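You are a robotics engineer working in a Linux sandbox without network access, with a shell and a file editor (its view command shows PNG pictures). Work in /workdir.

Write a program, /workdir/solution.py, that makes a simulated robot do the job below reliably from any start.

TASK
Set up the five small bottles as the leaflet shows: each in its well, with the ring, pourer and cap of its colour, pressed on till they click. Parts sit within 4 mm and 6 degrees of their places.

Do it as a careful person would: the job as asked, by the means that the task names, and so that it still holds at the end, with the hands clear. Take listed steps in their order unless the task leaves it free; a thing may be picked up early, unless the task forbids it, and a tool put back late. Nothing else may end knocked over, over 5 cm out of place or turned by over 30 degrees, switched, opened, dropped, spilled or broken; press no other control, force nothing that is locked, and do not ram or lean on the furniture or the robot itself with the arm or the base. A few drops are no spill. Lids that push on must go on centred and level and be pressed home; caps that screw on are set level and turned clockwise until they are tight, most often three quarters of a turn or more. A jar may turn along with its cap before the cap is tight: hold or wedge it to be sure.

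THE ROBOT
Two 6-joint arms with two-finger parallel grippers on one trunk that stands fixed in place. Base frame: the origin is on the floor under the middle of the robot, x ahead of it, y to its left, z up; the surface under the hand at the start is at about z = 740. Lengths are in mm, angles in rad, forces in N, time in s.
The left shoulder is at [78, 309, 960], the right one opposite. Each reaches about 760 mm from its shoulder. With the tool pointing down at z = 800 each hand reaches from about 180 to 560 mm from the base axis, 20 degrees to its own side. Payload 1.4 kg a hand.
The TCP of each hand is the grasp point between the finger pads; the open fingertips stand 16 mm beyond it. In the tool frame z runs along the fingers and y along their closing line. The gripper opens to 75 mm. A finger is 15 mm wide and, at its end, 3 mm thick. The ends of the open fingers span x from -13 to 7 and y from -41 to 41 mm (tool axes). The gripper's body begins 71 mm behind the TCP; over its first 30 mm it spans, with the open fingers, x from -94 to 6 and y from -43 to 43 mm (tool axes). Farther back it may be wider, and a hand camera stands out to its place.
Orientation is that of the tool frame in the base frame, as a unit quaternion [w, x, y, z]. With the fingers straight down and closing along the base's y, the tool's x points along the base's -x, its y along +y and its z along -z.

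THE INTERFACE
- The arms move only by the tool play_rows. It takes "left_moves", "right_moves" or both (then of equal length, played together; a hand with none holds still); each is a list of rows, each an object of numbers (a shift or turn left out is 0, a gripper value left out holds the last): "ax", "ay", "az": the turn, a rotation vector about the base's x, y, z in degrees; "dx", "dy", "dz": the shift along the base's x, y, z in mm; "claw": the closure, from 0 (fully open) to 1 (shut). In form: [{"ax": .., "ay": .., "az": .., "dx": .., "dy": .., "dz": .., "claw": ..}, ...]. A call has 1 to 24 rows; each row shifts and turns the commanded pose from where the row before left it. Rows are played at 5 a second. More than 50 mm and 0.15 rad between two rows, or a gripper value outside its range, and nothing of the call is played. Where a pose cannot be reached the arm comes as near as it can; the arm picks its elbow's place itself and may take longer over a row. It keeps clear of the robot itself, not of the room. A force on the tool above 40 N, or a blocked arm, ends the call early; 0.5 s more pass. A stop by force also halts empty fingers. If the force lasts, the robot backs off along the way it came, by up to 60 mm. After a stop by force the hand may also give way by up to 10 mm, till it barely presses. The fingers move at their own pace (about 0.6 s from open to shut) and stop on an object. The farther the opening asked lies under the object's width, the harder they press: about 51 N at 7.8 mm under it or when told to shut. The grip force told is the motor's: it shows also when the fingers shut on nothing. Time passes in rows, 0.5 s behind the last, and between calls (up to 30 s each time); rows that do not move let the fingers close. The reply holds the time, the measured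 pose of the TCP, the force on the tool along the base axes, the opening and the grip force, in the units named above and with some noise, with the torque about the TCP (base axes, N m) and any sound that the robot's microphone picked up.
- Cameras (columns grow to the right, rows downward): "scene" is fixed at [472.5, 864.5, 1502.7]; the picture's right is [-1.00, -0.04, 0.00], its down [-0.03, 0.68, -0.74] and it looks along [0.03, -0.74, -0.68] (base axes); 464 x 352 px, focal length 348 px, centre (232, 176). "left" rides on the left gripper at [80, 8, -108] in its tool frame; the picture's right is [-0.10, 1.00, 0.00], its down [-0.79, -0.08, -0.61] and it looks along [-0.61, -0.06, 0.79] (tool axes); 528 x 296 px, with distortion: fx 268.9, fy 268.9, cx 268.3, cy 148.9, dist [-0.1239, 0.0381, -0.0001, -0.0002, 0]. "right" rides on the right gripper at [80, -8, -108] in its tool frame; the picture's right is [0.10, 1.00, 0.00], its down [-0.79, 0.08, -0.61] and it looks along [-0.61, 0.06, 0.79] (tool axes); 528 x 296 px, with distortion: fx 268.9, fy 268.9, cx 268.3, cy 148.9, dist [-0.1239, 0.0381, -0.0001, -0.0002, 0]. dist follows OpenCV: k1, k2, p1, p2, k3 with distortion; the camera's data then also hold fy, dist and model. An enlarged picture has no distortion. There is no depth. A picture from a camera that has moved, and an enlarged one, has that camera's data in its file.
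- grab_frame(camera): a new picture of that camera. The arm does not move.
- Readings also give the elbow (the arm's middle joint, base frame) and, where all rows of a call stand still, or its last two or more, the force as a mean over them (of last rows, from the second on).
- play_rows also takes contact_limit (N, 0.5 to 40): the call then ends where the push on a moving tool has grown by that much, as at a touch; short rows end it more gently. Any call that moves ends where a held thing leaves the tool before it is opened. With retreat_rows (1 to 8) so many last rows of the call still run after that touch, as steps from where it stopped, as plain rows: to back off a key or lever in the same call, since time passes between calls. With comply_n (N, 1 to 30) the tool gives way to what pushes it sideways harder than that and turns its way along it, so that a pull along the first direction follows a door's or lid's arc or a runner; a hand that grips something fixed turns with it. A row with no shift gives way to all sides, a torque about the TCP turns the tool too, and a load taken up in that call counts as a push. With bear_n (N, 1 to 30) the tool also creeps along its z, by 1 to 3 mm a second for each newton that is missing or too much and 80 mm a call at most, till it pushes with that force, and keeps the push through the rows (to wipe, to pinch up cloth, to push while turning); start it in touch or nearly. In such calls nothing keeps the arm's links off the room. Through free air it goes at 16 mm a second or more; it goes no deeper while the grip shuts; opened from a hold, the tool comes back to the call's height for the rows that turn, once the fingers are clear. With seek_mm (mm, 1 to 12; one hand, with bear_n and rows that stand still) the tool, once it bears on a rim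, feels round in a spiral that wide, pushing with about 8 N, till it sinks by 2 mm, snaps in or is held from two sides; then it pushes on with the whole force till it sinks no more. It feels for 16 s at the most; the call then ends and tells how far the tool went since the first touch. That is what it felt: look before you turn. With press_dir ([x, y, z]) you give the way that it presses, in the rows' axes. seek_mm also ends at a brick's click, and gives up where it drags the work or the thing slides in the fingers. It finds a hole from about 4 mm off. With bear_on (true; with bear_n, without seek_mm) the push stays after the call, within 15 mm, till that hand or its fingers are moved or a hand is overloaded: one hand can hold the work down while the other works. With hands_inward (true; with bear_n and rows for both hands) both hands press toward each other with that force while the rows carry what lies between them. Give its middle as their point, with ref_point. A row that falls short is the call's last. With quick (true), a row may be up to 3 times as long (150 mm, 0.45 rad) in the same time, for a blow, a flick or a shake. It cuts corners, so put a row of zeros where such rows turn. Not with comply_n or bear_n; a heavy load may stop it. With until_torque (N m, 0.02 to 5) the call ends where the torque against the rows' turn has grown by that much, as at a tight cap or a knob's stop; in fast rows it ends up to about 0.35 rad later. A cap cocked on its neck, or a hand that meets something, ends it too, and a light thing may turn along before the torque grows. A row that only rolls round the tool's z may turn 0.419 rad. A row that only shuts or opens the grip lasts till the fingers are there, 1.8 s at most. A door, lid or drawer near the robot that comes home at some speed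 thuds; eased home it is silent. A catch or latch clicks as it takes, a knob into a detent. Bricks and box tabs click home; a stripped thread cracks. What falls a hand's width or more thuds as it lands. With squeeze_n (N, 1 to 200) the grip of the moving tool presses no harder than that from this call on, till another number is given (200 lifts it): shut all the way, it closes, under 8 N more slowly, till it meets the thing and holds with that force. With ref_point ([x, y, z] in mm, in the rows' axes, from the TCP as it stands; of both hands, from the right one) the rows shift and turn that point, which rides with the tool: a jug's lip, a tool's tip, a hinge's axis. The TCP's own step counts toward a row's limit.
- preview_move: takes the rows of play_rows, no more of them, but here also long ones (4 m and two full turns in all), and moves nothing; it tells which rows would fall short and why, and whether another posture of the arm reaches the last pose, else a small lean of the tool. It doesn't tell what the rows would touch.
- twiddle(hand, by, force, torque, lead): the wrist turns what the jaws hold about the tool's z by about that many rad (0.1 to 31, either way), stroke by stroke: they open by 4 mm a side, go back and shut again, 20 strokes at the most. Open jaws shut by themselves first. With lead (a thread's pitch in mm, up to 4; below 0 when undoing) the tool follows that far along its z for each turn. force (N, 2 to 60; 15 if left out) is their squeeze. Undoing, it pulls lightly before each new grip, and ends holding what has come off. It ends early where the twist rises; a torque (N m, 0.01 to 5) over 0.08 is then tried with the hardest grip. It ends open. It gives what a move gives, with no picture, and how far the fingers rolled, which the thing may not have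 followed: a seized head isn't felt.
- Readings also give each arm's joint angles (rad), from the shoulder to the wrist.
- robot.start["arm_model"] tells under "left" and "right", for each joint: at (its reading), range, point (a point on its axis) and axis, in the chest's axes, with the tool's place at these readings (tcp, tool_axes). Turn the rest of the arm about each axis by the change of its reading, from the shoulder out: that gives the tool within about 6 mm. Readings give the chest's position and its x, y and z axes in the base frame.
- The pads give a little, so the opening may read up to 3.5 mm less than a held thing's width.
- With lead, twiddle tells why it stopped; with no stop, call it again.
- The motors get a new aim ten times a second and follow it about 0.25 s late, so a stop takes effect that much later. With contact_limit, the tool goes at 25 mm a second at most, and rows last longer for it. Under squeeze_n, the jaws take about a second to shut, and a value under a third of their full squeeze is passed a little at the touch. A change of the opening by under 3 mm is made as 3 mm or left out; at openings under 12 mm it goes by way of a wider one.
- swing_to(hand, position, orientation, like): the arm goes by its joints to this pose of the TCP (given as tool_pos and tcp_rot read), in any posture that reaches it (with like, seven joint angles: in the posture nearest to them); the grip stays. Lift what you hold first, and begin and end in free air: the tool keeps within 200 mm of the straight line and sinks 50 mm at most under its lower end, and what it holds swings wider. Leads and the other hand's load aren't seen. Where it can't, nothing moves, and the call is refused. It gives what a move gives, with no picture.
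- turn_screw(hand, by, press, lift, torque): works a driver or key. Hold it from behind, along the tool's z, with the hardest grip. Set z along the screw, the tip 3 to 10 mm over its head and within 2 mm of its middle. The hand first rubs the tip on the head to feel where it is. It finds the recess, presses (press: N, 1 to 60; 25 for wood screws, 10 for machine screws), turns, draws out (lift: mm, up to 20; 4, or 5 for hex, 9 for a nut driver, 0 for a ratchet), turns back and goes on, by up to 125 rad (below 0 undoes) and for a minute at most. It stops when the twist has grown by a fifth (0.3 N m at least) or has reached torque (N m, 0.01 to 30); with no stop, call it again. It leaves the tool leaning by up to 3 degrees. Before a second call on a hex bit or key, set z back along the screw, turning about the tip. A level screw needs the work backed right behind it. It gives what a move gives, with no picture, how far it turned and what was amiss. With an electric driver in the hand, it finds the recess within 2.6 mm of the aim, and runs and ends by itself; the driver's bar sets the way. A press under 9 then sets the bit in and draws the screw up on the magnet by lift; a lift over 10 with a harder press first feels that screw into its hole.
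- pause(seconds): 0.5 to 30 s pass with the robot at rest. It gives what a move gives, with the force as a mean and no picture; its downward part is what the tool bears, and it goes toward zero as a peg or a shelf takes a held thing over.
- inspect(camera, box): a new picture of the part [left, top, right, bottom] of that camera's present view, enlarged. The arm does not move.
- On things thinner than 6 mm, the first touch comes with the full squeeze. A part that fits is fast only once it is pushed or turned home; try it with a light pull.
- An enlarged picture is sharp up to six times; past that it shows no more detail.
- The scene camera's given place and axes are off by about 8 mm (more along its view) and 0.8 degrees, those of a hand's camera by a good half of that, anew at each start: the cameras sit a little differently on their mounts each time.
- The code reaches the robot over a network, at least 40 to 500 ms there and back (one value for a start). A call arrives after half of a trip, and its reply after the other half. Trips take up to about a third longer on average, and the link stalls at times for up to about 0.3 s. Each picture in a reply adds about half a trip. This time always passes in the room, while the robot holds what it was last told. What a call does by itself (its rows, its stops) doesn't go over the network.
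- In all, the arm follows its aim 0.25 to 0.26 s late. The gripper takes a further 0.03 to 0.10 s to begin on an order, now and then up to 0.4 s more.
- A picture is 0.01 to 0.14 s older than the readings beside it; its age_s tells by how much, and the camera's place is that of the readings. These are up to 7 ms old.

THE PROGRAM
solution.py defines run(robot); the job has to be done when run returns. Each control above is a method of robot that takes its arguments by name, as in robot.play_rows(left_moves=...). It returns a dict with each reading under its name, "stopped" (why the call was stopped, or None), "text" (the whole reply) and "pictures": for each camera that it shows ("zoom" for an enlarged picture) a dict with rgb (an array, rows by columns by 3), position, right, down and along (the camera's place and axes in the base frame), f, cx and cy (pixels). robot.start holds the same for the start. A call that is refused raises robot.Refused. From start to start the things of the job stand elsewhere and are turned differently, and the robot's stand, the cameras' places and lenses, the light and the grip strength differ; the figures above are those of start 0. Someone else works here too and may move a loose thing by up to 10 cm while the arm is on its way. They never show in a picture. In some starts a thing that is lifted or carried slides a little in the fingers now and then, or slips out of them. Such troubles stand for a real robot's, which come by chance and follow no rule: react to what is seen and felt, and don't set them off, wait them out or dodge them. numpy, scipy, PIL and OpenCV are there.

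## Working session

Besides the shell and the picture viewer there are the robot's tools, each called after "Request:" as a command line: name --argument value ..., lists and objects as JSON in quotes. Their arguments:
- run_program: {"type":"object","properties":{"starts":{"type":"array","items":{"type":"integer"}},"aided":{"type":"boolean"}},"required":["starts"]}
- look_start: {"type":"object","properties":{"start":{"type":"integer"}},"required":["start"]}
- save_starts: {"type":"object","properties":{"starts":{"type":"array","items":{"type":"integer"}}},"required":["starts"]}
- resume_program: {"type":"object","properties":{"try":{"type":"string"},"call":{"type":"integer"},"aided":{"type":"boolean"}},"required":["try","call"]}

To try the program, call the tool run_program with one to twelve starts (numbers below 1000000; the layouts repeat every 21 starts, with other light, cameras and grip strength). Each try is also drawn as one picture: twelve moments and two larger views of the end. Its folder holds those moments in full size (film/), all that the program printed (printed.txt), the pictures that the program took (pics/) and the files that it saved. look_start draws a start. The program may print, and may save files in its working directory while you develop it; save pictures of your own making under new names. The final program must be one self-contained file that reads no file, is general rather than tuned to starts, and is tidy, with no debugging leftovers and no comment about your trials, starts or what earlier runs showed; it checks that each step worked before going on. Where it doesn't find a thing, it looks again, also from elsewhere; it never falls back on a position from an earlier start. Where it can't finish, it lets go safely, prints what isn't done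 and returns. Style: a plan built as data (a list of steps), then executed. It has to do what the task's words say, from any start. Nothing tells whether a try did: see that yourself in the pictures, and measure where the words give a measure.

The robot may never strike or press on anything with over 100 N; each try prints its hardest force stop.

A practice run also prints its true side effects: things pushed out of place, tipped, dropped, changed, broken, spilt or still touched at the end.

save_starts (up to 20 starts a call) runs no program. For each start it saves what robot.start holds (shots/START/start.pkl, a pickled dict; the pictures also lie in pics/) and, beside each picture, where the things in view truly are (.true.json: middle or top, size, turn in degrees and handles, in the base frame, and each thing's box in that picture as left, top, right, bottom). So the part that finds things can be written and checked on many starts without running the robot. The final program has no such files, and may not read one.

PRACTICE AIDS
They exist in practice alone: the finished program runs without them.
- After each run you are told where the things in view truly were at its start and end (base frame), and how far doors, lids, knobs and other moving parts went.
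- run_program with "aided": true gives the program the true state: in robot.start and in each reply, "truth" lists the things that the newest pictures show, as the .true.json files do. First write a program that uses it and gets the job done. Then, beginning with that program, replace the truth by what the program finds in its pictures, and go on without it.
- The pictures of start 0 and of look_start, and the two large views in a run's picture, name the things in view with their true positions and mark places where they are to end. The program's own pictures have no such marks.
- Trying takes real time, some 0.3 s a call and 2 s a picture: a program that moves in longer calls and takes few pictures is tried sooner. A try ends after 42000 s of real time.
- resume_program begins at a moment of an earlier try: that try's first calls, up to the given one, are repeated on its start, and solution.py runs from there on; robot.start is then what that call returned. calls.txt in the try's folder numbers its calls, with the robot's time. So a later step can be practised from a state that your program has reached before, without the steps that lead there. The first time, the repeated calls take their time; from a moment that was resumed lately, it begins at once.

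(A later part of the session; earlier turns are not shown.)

View /workdir/pics/sheet.png

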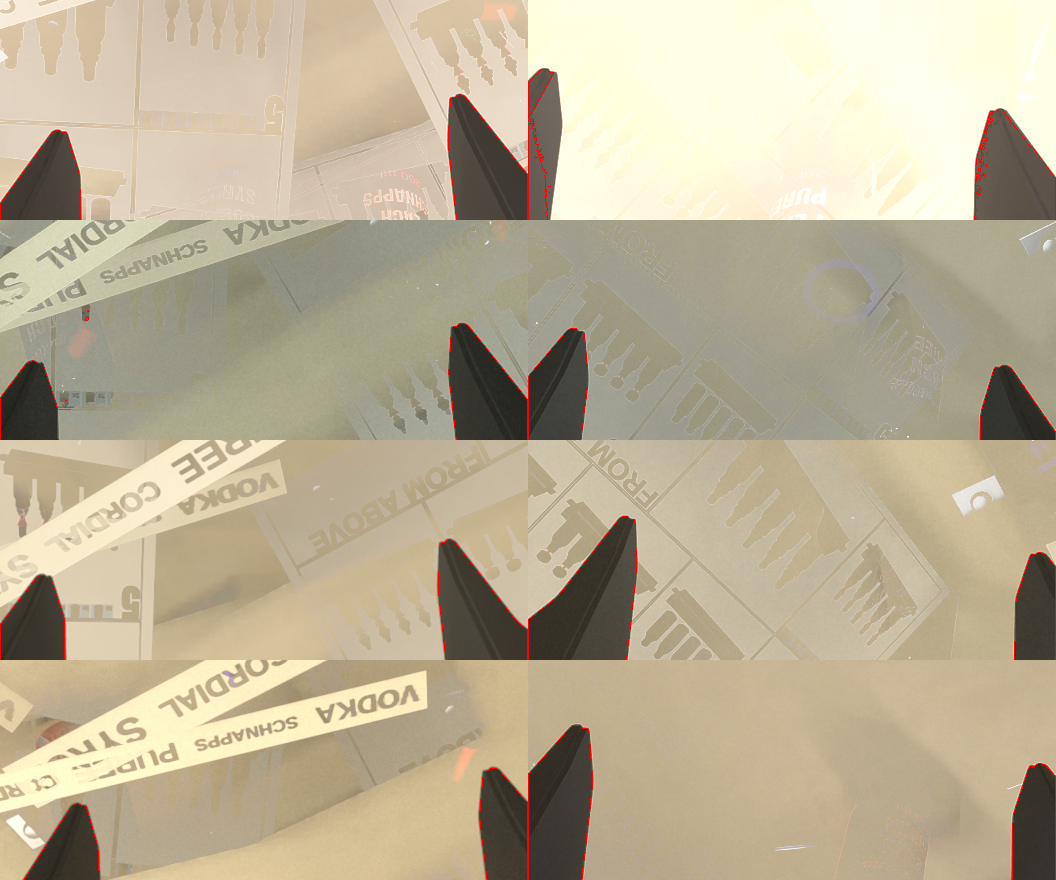

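```bash
cd /workdir && wc -l src/*.py && cat src/a_geometry.py
```

```text
   118 src/a_geometry.py
   323 src/b_arm.py
   523 src/c_vision.py
   293 src/d_scene.py
   473 src/e_planning.py
   448 src/f_skills.py
    58 src/g_job.py
  2236 total
"""Sets up five small bottles in their rack, each with the ring, pourer and cap of its colour."""
import os

os.environ.setdefault('OMP_NUM_THREADS', '1')
os.environ.setdefault('OPENBLAS_NUM_THREADS', '1')

import itertools
from collections import Counter, defaultdict
from contextlib import suppress
from dataclasses import dataclass, replace
from functools import cached_property

import cv2
import numpy as np
from scipy import ndimage, optimize
from scipy.spatial.transform import Rotation

# ---------------------------------------------------------------- geometry (mm, rad, N)

DEG = np.pi / 180
UP = np.array([0.0, 0.0, 1.0])
TABLE, RACK_TOP, BLOCK_TOP, WELL_FLOOR, WELL_PITCH = 740.0, 766.0, 768.0, 745.5, 72.0


class Trouble(Exception):
    """An attempt did not work out; the step may be tried again."""


class Moved(Trouble):
    """A part is not where it was thought to be."""


class Blocked(Trouble):
    """A step cannot be taken while the other things lie as they do."""


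def norm(v):
    return float(np.linalg.norm(v))


def unit(v):
    return np.asarray(v, float) / (norm(v) + 1e-12)


def rot(vector):
    return cv2.Rodrigues(np.asarray(vector, float))[0]


def rotvec(matrix):
    return Rotation.from_matrix(matrix).as_rotvec()


def rot_x(a):
    c, s = np.cos(a), np.sin(a)
    return np.array([[1, 0, 0], [0, c, -s], [0, s, c]])


def rot_y(a):
    c, s = np.cos(a), np.sin(a)
    return np.array([[c, 0, s], [0, 1, 0], [-s, 0, c]])


def rot_z(a):
    c, s = np.cos(a), np.sin(a)
    return np.array([[c, -s, 0], [s, c, 0], [0, 0, 1]])


def pose(rotation, position):
    frame = np.eye(4)
    frame[:3, :3], frame[:3, 3] = rotation, position
    return frame


def inverse(frame):
    return pose(frame[:3, :3].T, -frame[:3, :3].T @ frame[:3, 3])


def apply(frame, points):
    return np.asarray(points, float) @ frame[:3, :3].T + frame[:3, 3]


def shifted(frame, shift):
    return pose(frame[:3, :3], frame[:3, 3] + shift)


def backed(tool, distance):
    return shifted(tool, -distance * tool[:3, 2])


def between(a, b, share):
    turn = rot(rotvec(b[:3, :3] @ a[:3, :3].T) * share)
    return pose(turn @ a[:3, :3], a[:3, 3] + (b[:3, 3] - a[:3, 3]) * share)


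def angle(a, b):
    return float(np.arccos(np.clip(unit(a) @ unit(b), -1, 1)))


def triad(first, second):
    third = unit(np.cross(first, second))
    return np.column_stack([first, np.cross(third, first), third])


def heading(v):
    return float(np.arctan2(v[1], v[0]))


def level(azimuth):
    return np.array([np.cos(azimuth), np.sin(azimuth), 0.0])


def wrap(a):
    return (a + np.pi) % (2 * np.pi) - np.pi


def tool_axes(azimuth, tilt, roll=0.0):
    """Fingers down, then tilted towards the azimuth, then rolled about their own length."""
    return rot_z(azimuth) @ rot_y(-tilt) @ np.diag([-1.0, 1.0, -1.0]) @ rot_z(roll)
```

```bash
cd /workdir && cat src/b_arm.py
```

```text
# ---------------------------------------------------------------- the arms

SIDES = {'left': 1, 'right': -1}
JOINT_MIN = np.array([-2.583, -1.535, 0.35, -1.535, 0.035, -2.059])
JOINT_MAX = np.array([3.019, 2.059, 3.054, 1.535, 3.106, 2.059])
STIFFNESS = np.array([80e3, 80e3, 80e3, 10e3, 10e3, 10e3])      # N mm / rad
LINK_WEIGHTS = np.array([14.4, 9.6, 4.5, 3.9, 6.9])
UPPER_ARM, FOREARM, ELBOW_KINK = 264.0, np.hypot(245, 60), np.arctan2(60, 245)
PARK = np.array([-55, -15, 104, 66, 90, 0]) * DEG
FULL_GAP = 75.0
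SLACK = np.array([1, 1, 4, 1, 1, 1])        # The elbow needs more, as it is hard to command when nearly straight.


def arm_foot(side):
    return np.array([60.0, 300.0 * side, 919.1])


def chain(side, q):
    """The tool's frame, and a point on each joint's axis with that axis, as designed."""
    r1 = rot_z(-side * q[0])
    r2 = r1 @ rot_y(q[1])
    r3 = r1 @ rot_y(q[1] + q[2] - np.pi / 2)
    r4 = r1 @ rot_y(q[1] + q[2] + q[3] - np.pi / 2)
    r5 = r4 @ rot_z(side * (q[4] - np.pi / 2))
    r6 = r5 @ rot_x(-side * q[5])
    points = np.cumsum([arm_foot(side), r1 @ (20, 0, 40.9), r2[:, 2] * 264, r3 @ (245, 0, 60),
                        r4[:, 0] * 74, (0, 0, 0)], axis=0)
    axes = np.array([-side * UP, r1[:, 1], r1[:, 1], r1[:, 1], side * r4[:, 2], -side * r5[:, 0]])
    return pose(r6[:, ::-1] * (-1, 1, 1), points[4] + r6 @ (166.3, 0, -44)), points, axes


def jacobian(side, q, point=(0, 0, 0)):
    """Motion of a point of the tool (rows 0-2) and the tool's turn (rows 3-5) for each joint."""
    tool, points, axes = chain(side, q)
    return np.vstack([np.cross(axes, apply(tool, point) - points).T, axes.T])


def own_weight_torque(side, q):
    tool, points, axes = chain(side, q)
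    centres = np.vstack([(points[1:4] + points[2:5]) / 2, apply(tool, [(-44, 0, -150), (-44, 0, -100)])])
    arms = centres[None] - points[:, None]
    torque = (arms[..., 0] * axes[:, 1:2] - arms[..., 1] * axes[:, :1]) * LINK_WEIGHTS
    return np.triu(torque, -1).sum(axis=1)


def wrist_place(q):
    """How far out from the shoulder, and how far above it, the wrist's first joint is."""
    bent = q[1] + q[2] - ELBOW_KINK
    return UPPER_ARM * np.array([np.sin(q[1]), np.cos(q[1])]) + FOREARM * np.array([np.sin(bent), np.cos(bent)])


def shoulder_and_elbow(out, high):
    """Inverse of wrist_place() with the elbow up; None beyond reach."""
    cosine = (out ** 2 + high ** 2 - UPPER_ARM ** 2 - FOREARM ** 2) / (2 * UPPER_ARM * FOREARM)
    if abs(cosine) > 1:
        return None
    bend = np.arccos(cosine)
    return np.arctan2(out, high) - np.arctan2(FOREARM * np.sin(bend), UPPER_ARM + FOREARM * cosine), bend + ELBOW_KINK


def stretched(q):
    """With a nearly straight elbow, the hand may be a finger's width off what the calibration says."""
    return bool(q[2] < 52 * DEG)


def apart(a, b):
    """How far two poses differ, in mm; a turn counts by the way of a point a forearm's length off."""
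    return max(norm(b[:3, 3] - a[:3, 3]), 330 * norm(rotvec(b[:3, :3] @ a[:3, :3].T)))


def joints_for(side, tool):
    """Inverse of chain(); None beyond reach."""
    wrist = apply(tool, (-44, 0, -166.3)) - (60, 300 * side, 960)
    azimuth = heading(wrist)
    local = rot_z(-azimuth) @ tool[:3, :3]
    yaw = np.arcsin(np.clip(local[1, 2], -1, 1))
    pitch = np.arctan2(-local[2, 2], local[0, 2])
    rest = (rot_y(pitch) @ rot_z(yaw)).T @ local
    angles = shoulder_and_elbow(np.hypot(wrist[0], wrist[1]) - 20 - 74 * np.cos(pitch), wrist[2] + 74 * np.sin(pitch))
    if angles is None:
        return None
    shoulder, elbow = angles
    return np.array([-side * azimuth, shoulder, elbow, pitch - shoulder - elbow + np.pi / 2,
                     np.pi / 2 + side * yaw, -side * np.arctan2(rest[2, 1], rest[1, 1])])


class Build:
    """How one arm and its camera differ from the design; the numbers are fitted to pictures."""
    ZEROS, GIVE, BASE, MOUNT = slice(0, 6), slice(6, 10), slice(10, 16), slice(16, 22)
    USUAL = np.r_[0, 0, 0.4, 0, 0, 0, np.array([0.05, 0.0, 0.28, 1.0]) / 1e3, 0, 0, 0, 0, -0.8, np.zeros(7)] * DEG
    SPREAD = np.r_[np.array([0.5, 1, 1.5, 3, 3, 3]) * DEG, np.array([0.03, 0.1, 0.3, 0.4]) * DEG / 1e3,
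                   [6, 6, 3], np.array([0.5, 1, 0.3]) * DEG, [0.6, 0.3, 0.7], np.array([0.4, 0.4, 0.3]) * DEG]

    def __init__(self, side, numbers):
        self.side, self.numbers = side, numbers
        base, shift = self.numbers[self.BASE], self.numbers[self.MOUNT]
        turn = rot(base[3:])
        self.base = pose(turn, arm_foot(side) + base[:3] - turn @ arm_foot(side))
        self.mount_error = pose(rot(shift[3:]), shift[:3])

    def bend(self, q, torque):
        """How far the links stand from the readings, under their weight and an extra torque."""
        return self.numbers[self.ZEROS] + np.r_[0, self.numbers[self.GIVE], 0] * (own_weight_torque(self.side, q) + torque)

    def tool(self, q, torque=0.0):
        """Where the tool truly is at these readings."""
        return self.base @ chain(self.side, q + self.bend(q, torque))[0]


class Arm:
    """One arm, driven joint by joint so that friction and load can be allowed for."""

    def __init__(self, robot, name):
        self.robot, self.name, self.side = robot, name, SIDES[name]
        self.held, self.weight = None, 0.0      # the part in the fingers, in the tool's frame, and what they bear
        self.lag_error, self.overshoot = np.zeros((2, 6)), np.zeros(6)
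        self.sounds = ''
        self.read(robot.start)
        self.aim = chain(self.side, self.q)[0]  # the commanded pose
        self.hindered = False                   # if so, that pose is known only roughly
        self.usual = Build.USUAL.copy()
        self.build = Build(self.side, self.usual)
        self.lens = Lens(robot.start['pictures'][name])
        self.mount = inverse(self.aim) @ camera_frame(robot.start['pictures'][name])
        self.gains = np.ones(3, np.float32)

    def read(self, reply, turned=True):
        """Takes over a reply's readings; the joint angles are refined by the finer tool reading.

        While the first joint is not driven, its reading only wanders in the play of its gear."""
        q = np.delete(np.array(reply[self.name + '_joint angles'], float), 2)
        w, x, y, z = reply[self.name + '_tcp_rot']
        tool = chain(self.side, q)[0]
        off = np.r_[reply[self.name + '_tool_pos'] - tool[:3, 3],
                    rotvec(Rotation.from_quat([x, y, z, w]).as_matrix() @ tool[:3, :3].T)]
        trust = np.repeat([1 / 0.08, 1 / 0.001], 3)
        slopes = jacobian(self.side, q) * trust[:, None]
        self.reading = q + np.linalg.solve(slopes.T @ slopes + np.eye(6) / 0.0006 ** 2, slopes.T @ (off * trust))
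        steady = not turned and abs(self.reading[0] - self.q[0]) < 0.3 * DEG
        self.q = np.r_[self.q[0] if steady else self.reading[0], self.reading[1:]]
        self.gap = float(reply[self.name + '_finger_gap'])
        self.sounds += ''.join(line for line in reply.get('text', '').splitlines() if line.startswith('heard'))

    def load_torque(self, q):
        return -self.weight * jacobian(self.side, q, self.held.middle)[2] if self.weight else np.zeros(6)

    def tool_at(self, q):
        return self.build.tool(q, self.load_torque(q))

    @property
    def tool(self):
        return self.tool_at(self.q)

    @property
    def parked(self):
        return np.abs(self.q - PARK).max() < 0.2

    @property
    def camera_in_tool(self):
        return self.build.mount_error @ self.mount

    @property
    def outward(self):
        """The level direction of the plane in which the arm bends."""
        return self.build.base[:3, :3] @ level(-self.side * (self.q[0] + self.build.numbers[0]))

    def solve(self, tool, margin=0.05, rounds=2):
        """The readings at which the tool is truly at this pose; None if they are out of range."""
        links = joints_for(self.side, inverse(self.build.base) @ tool)
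        if links is None:
            return None
        q = links - self.build.numbers[Build.ZEROS]
        for _ in range(rounds):
            q = links - self.build.bend(q, self.load_torque(q))
        return q if np.all((q > JOINT_MIN + margin * SLACK) & (q < JOINT_MAX - margin)) else None

    def lags(self, q):
        """How far each command must lead its joint to move it backwards (row 0) or forwards (row 1)."""
        load = self.load_torque(q)
        torque = np.abs(own_weight_torque(self.side, q) + load) / 1e3
        friction = (np.array([0.3, 0.15, 0.35, 0.35, 0.38, 0.35]) + np.array([0, 0.085, 0.06, 0.08, 0.08, 0]) * torque) * DEG
        return np.array([-friction, friction]) - load / STIFFNESS + self.lag_error

    def command(self, q, direction=0.0):
        """The command that rests the joints at q, or drags them there in the given directions.

        A nearly straight elbow follows small changes badly, so its command is left alone if it can be."""
        back, forward = self.lags(q)
        command = q + (back + forward) / 2 + direction * (forward - back) / 2
        if stretched(q) and abs(q[2] - self.q[2]) < 1.2 * DEG and not self.hindered:
            command[2] = joints_for(self.side, self.aim)[2]
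        return command

    def send(self, commands, closure=None):
        rows, turned = [], np.abs(np.array(commands)[:, 0] - self.command(self.q)[0]).max() > 0.15 * DEG
        for q in commands:
            goal = chain(self.side, np.clip(q, JOINT_MIN - 0.05 * np.eye(6)[2], JOINT_MAX))[0]
            shift, turn = goal[:3, 3] - self.aim[:3, 3], rotvec(goal[:3, :3] @ self.aim[:3, :3].T)
            count = int(max(norm(shift) / 48, norm(turn) / 0.145)) + 1
            step = np.r_[shift, turn / DEG] / count
            rows += [dict(zip(('dx', 'dy', 'dz', 'ax', 'ay', 'az'), map(float, step))) for _ in range(count)]
            self.aim = goal
        if closure is not None:
            rows.append({'claw': float(closure)})
        for first in range(0, len(rows), 24):
            reply = self.robot.play_rows(**{self.name + '_moves': rows[first:first + 24]})
            self.read(reply, turned)
            if reply['stopped']:
                self.aim = chain(self.side, self.reading)[0]
                self.give_up(f"was stopped: {reply['stopped']}")
            if 'out of reach' in reply['text']:
                self.restart()
                self.give_up('fell short')

    def give_up(self, why):
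        self.hindered = True
        raise Trouble(f'the {self.name} arm {why}')

    def restart(self):
        """Gives an absolute command, the present pose, after which relative rows are exact again."""
        aim = chain(self.side, self.command(self.q))[0]
        x, y, z, w = Rotation.from_matrix(aim[:3, :3]).as_quat().tolist()
        with suppress(self.robot.Refused):
            self.read(self.robot.swing_to(hand=self.name, position=aim[:3, 3].tolist(), orientation=[w, x, y, z],
                                          like=np.insert(self.q, 2, 0).tolist()))
            self.aim, self.hindered = aim, False

    def follow(self, path, speed=40.0):
        """Runs through a list of joint vectors, with soft ends, at about so many mm a row.

        Only slow moves may touch anything. Fast ones have to arrive, and teach the joints' friction."""
        path = np.array([self.q] + list(path))
        tools = [chain(self.side, q)[0] for q in path]
        lengths = np.cumsum([0] + [max(apart(a, b), 300 * np.abs(qb - qa).max(), 1e-6)
                                   for a, b, qa, qb in zip(tools, tools[1:], path, path[1:])])
        for count in itertools.count(1):
            steps = np.minimum(np.minimum(np.arange(1, count + 1), np.arange(count, 0, -1)) / 3, 1)
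            if steps.sum() * speed >= lengths[-1]:
                break
        marks = np.cumsum(steps) / steps.sum() * lengths[-1]
        stops = np.array([np.interp(marks, lengths, joint) for joint in path.T]).T
        direction, anchor, commands = np.zeros(6), path[0], []
        for q in stops:
            moves = np.abs(q - anchor) > 0.1 * DEG
            direction, anchor = np.where(moves, np.sign(q - anchor), direction), np.where(moves, q, anchor)
            commands.append(self.command(q, direction))
        self.overshoot = np.zeros(6)
        self.send(commands)
        if speed > 10 and apart(tools[-1], chain(self.side, self.q)[0]) > 24:
            self.give_up('did not arrive')
        if speed > 10 and not stretched(self.q):
            miss = np.clip(path[-1] - self.q, -DEG / 2, DEG / 2)
            for joint in np.flatnonzero((np.abs(path[-1] - path[max(0, len(path) - 4)]) > DEG) & (direction != 0)):
                self.lag_error[int(direction[joint] > 0), joint] += 0.25 * miss[joint]

    def line(self, goal, speed=20.0, planar=False):
        """Goes straight to a tool pose; if planar, only the joints that bend the arm in its plane take part."""
        start = self.tool
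        count = int(max(norm(goal[:3, 3] - start[:3, 3]) / 15, norm(rotvec(goal[:3, :3] @ start[:3, :3].T)) / 0.08)) + 1
        path = [self.solve(between(start, goal, k / count), 0.0) for k in range(1, count + 1)]
        if path[-1] is None:
            raise Trouble(f'the {self.name} arm cannot go straight there')
        moving = np.array([not planar, True, True, True, not planar, not planar])
        self.follow([np.where(moving, q, self.q) for q in path if q is not None], speed)

    def rest(self):
        self.send([self.command(self.q)])

    def nudge(self, change):
        """Moves only the joints named by a small change; friction holds the others exactly."""
        start, way = self.q, np.sign(change)
        self.send([self.command(start + change - way * self.overshoot, way)])
        self.overshoot = np.clip(self.overshoot + 0.7 * way * (self.q - start - change), -0.6 * DEG, 0.5 * DEG)

    def trim(self, error, tolerance, point=(0, 0, 0)):
        """One fine step against a small position error, made with the shoulder and the wrist alone."""
        slopes = jacobian(self.side, self.q, point)[:3, [1, 3, 4]]
        steps = np.linalg.solve(slopes.T @ slopes + 30 ** 2 * np.eye(3), slopes.T @ error)
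        effect = np.abs(steps) * np.linalg.norm(slopes, axis=0)
        change = np.zeros(6)
        change[[1, 3, 4]] = np.where(effect >= min(0.6 * tolerance, effect.max()), steps, 0)
        self.nudge(change)

    def settle(self, goal, tolerance):
        """Brings the TCP to within the tolerance of a pose that it is already near; less exactly if stretched."""
        slack = np.interp(self.q[2], (38 * DEG, 50 * DEG), (2.5, 1))
        for attempt, limit in enumerate((22, 18, 12, 8, 6, 6)):
            tool = self.tool
            error = goal[:3, 3] - tool[:3, 3]
            askew = norm(rotvec(goal[:3, :3] @ tool[:3, :3].T)) > 2.5 * DEG * slack
            if norm(error) < tolerance * slack and not askew:
                return
            if norm(error) > min(limit * slack, 22):
                self.give_up('met something')
            if askew and attempt < 2:
                self.line(goal, 10)
            else:
                self.trim(error, tolerance)

    def align(self, goal, point, tolerance):
        """Brings a point of the tool onto the way along which the shoulder would lower it through its goal."""
        for _ in range(12):
            error = apply(goal, point) - apply(self.tool, point)
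            way = unit(jacobian(self.side, self.q, point)[:3, 1])
            along = error @ way
            if norm(error) > 12:
                self.give_up('strayed')
            if norm(error - along * way) < tolerance and abs(along) < 4:
                return
            self.trim(error - 0.7 * along * way * (abs(along) < 4), tolerance, point)

    def lowered(self, q, distance):
        """The posture that the shoulder alone, the smoothest way down, makes of q."""
        return q + np.eye(6)[1] * distance / abs(jacobian(self.side, q)[2, 1])

    def set_gap(self, gap):
        self.send([self.command(self.q)], closure=np.clip(1 - gap / FULL_GAP, 0, 1))

    def push(self, q, force, point=(0, 0, 0), rows=2):
        """Holds posture q against a resistance, with a force at a point of the tool and no other."""
        start = joints_for(self.side, self.aim)
        goal = self.command(q) + jacobian(self.side, q, point)[:3].T @ force / STIFFNESS
        self.send([start + (goal - start) * k / rows for k in range(1, rows + 1)])
```

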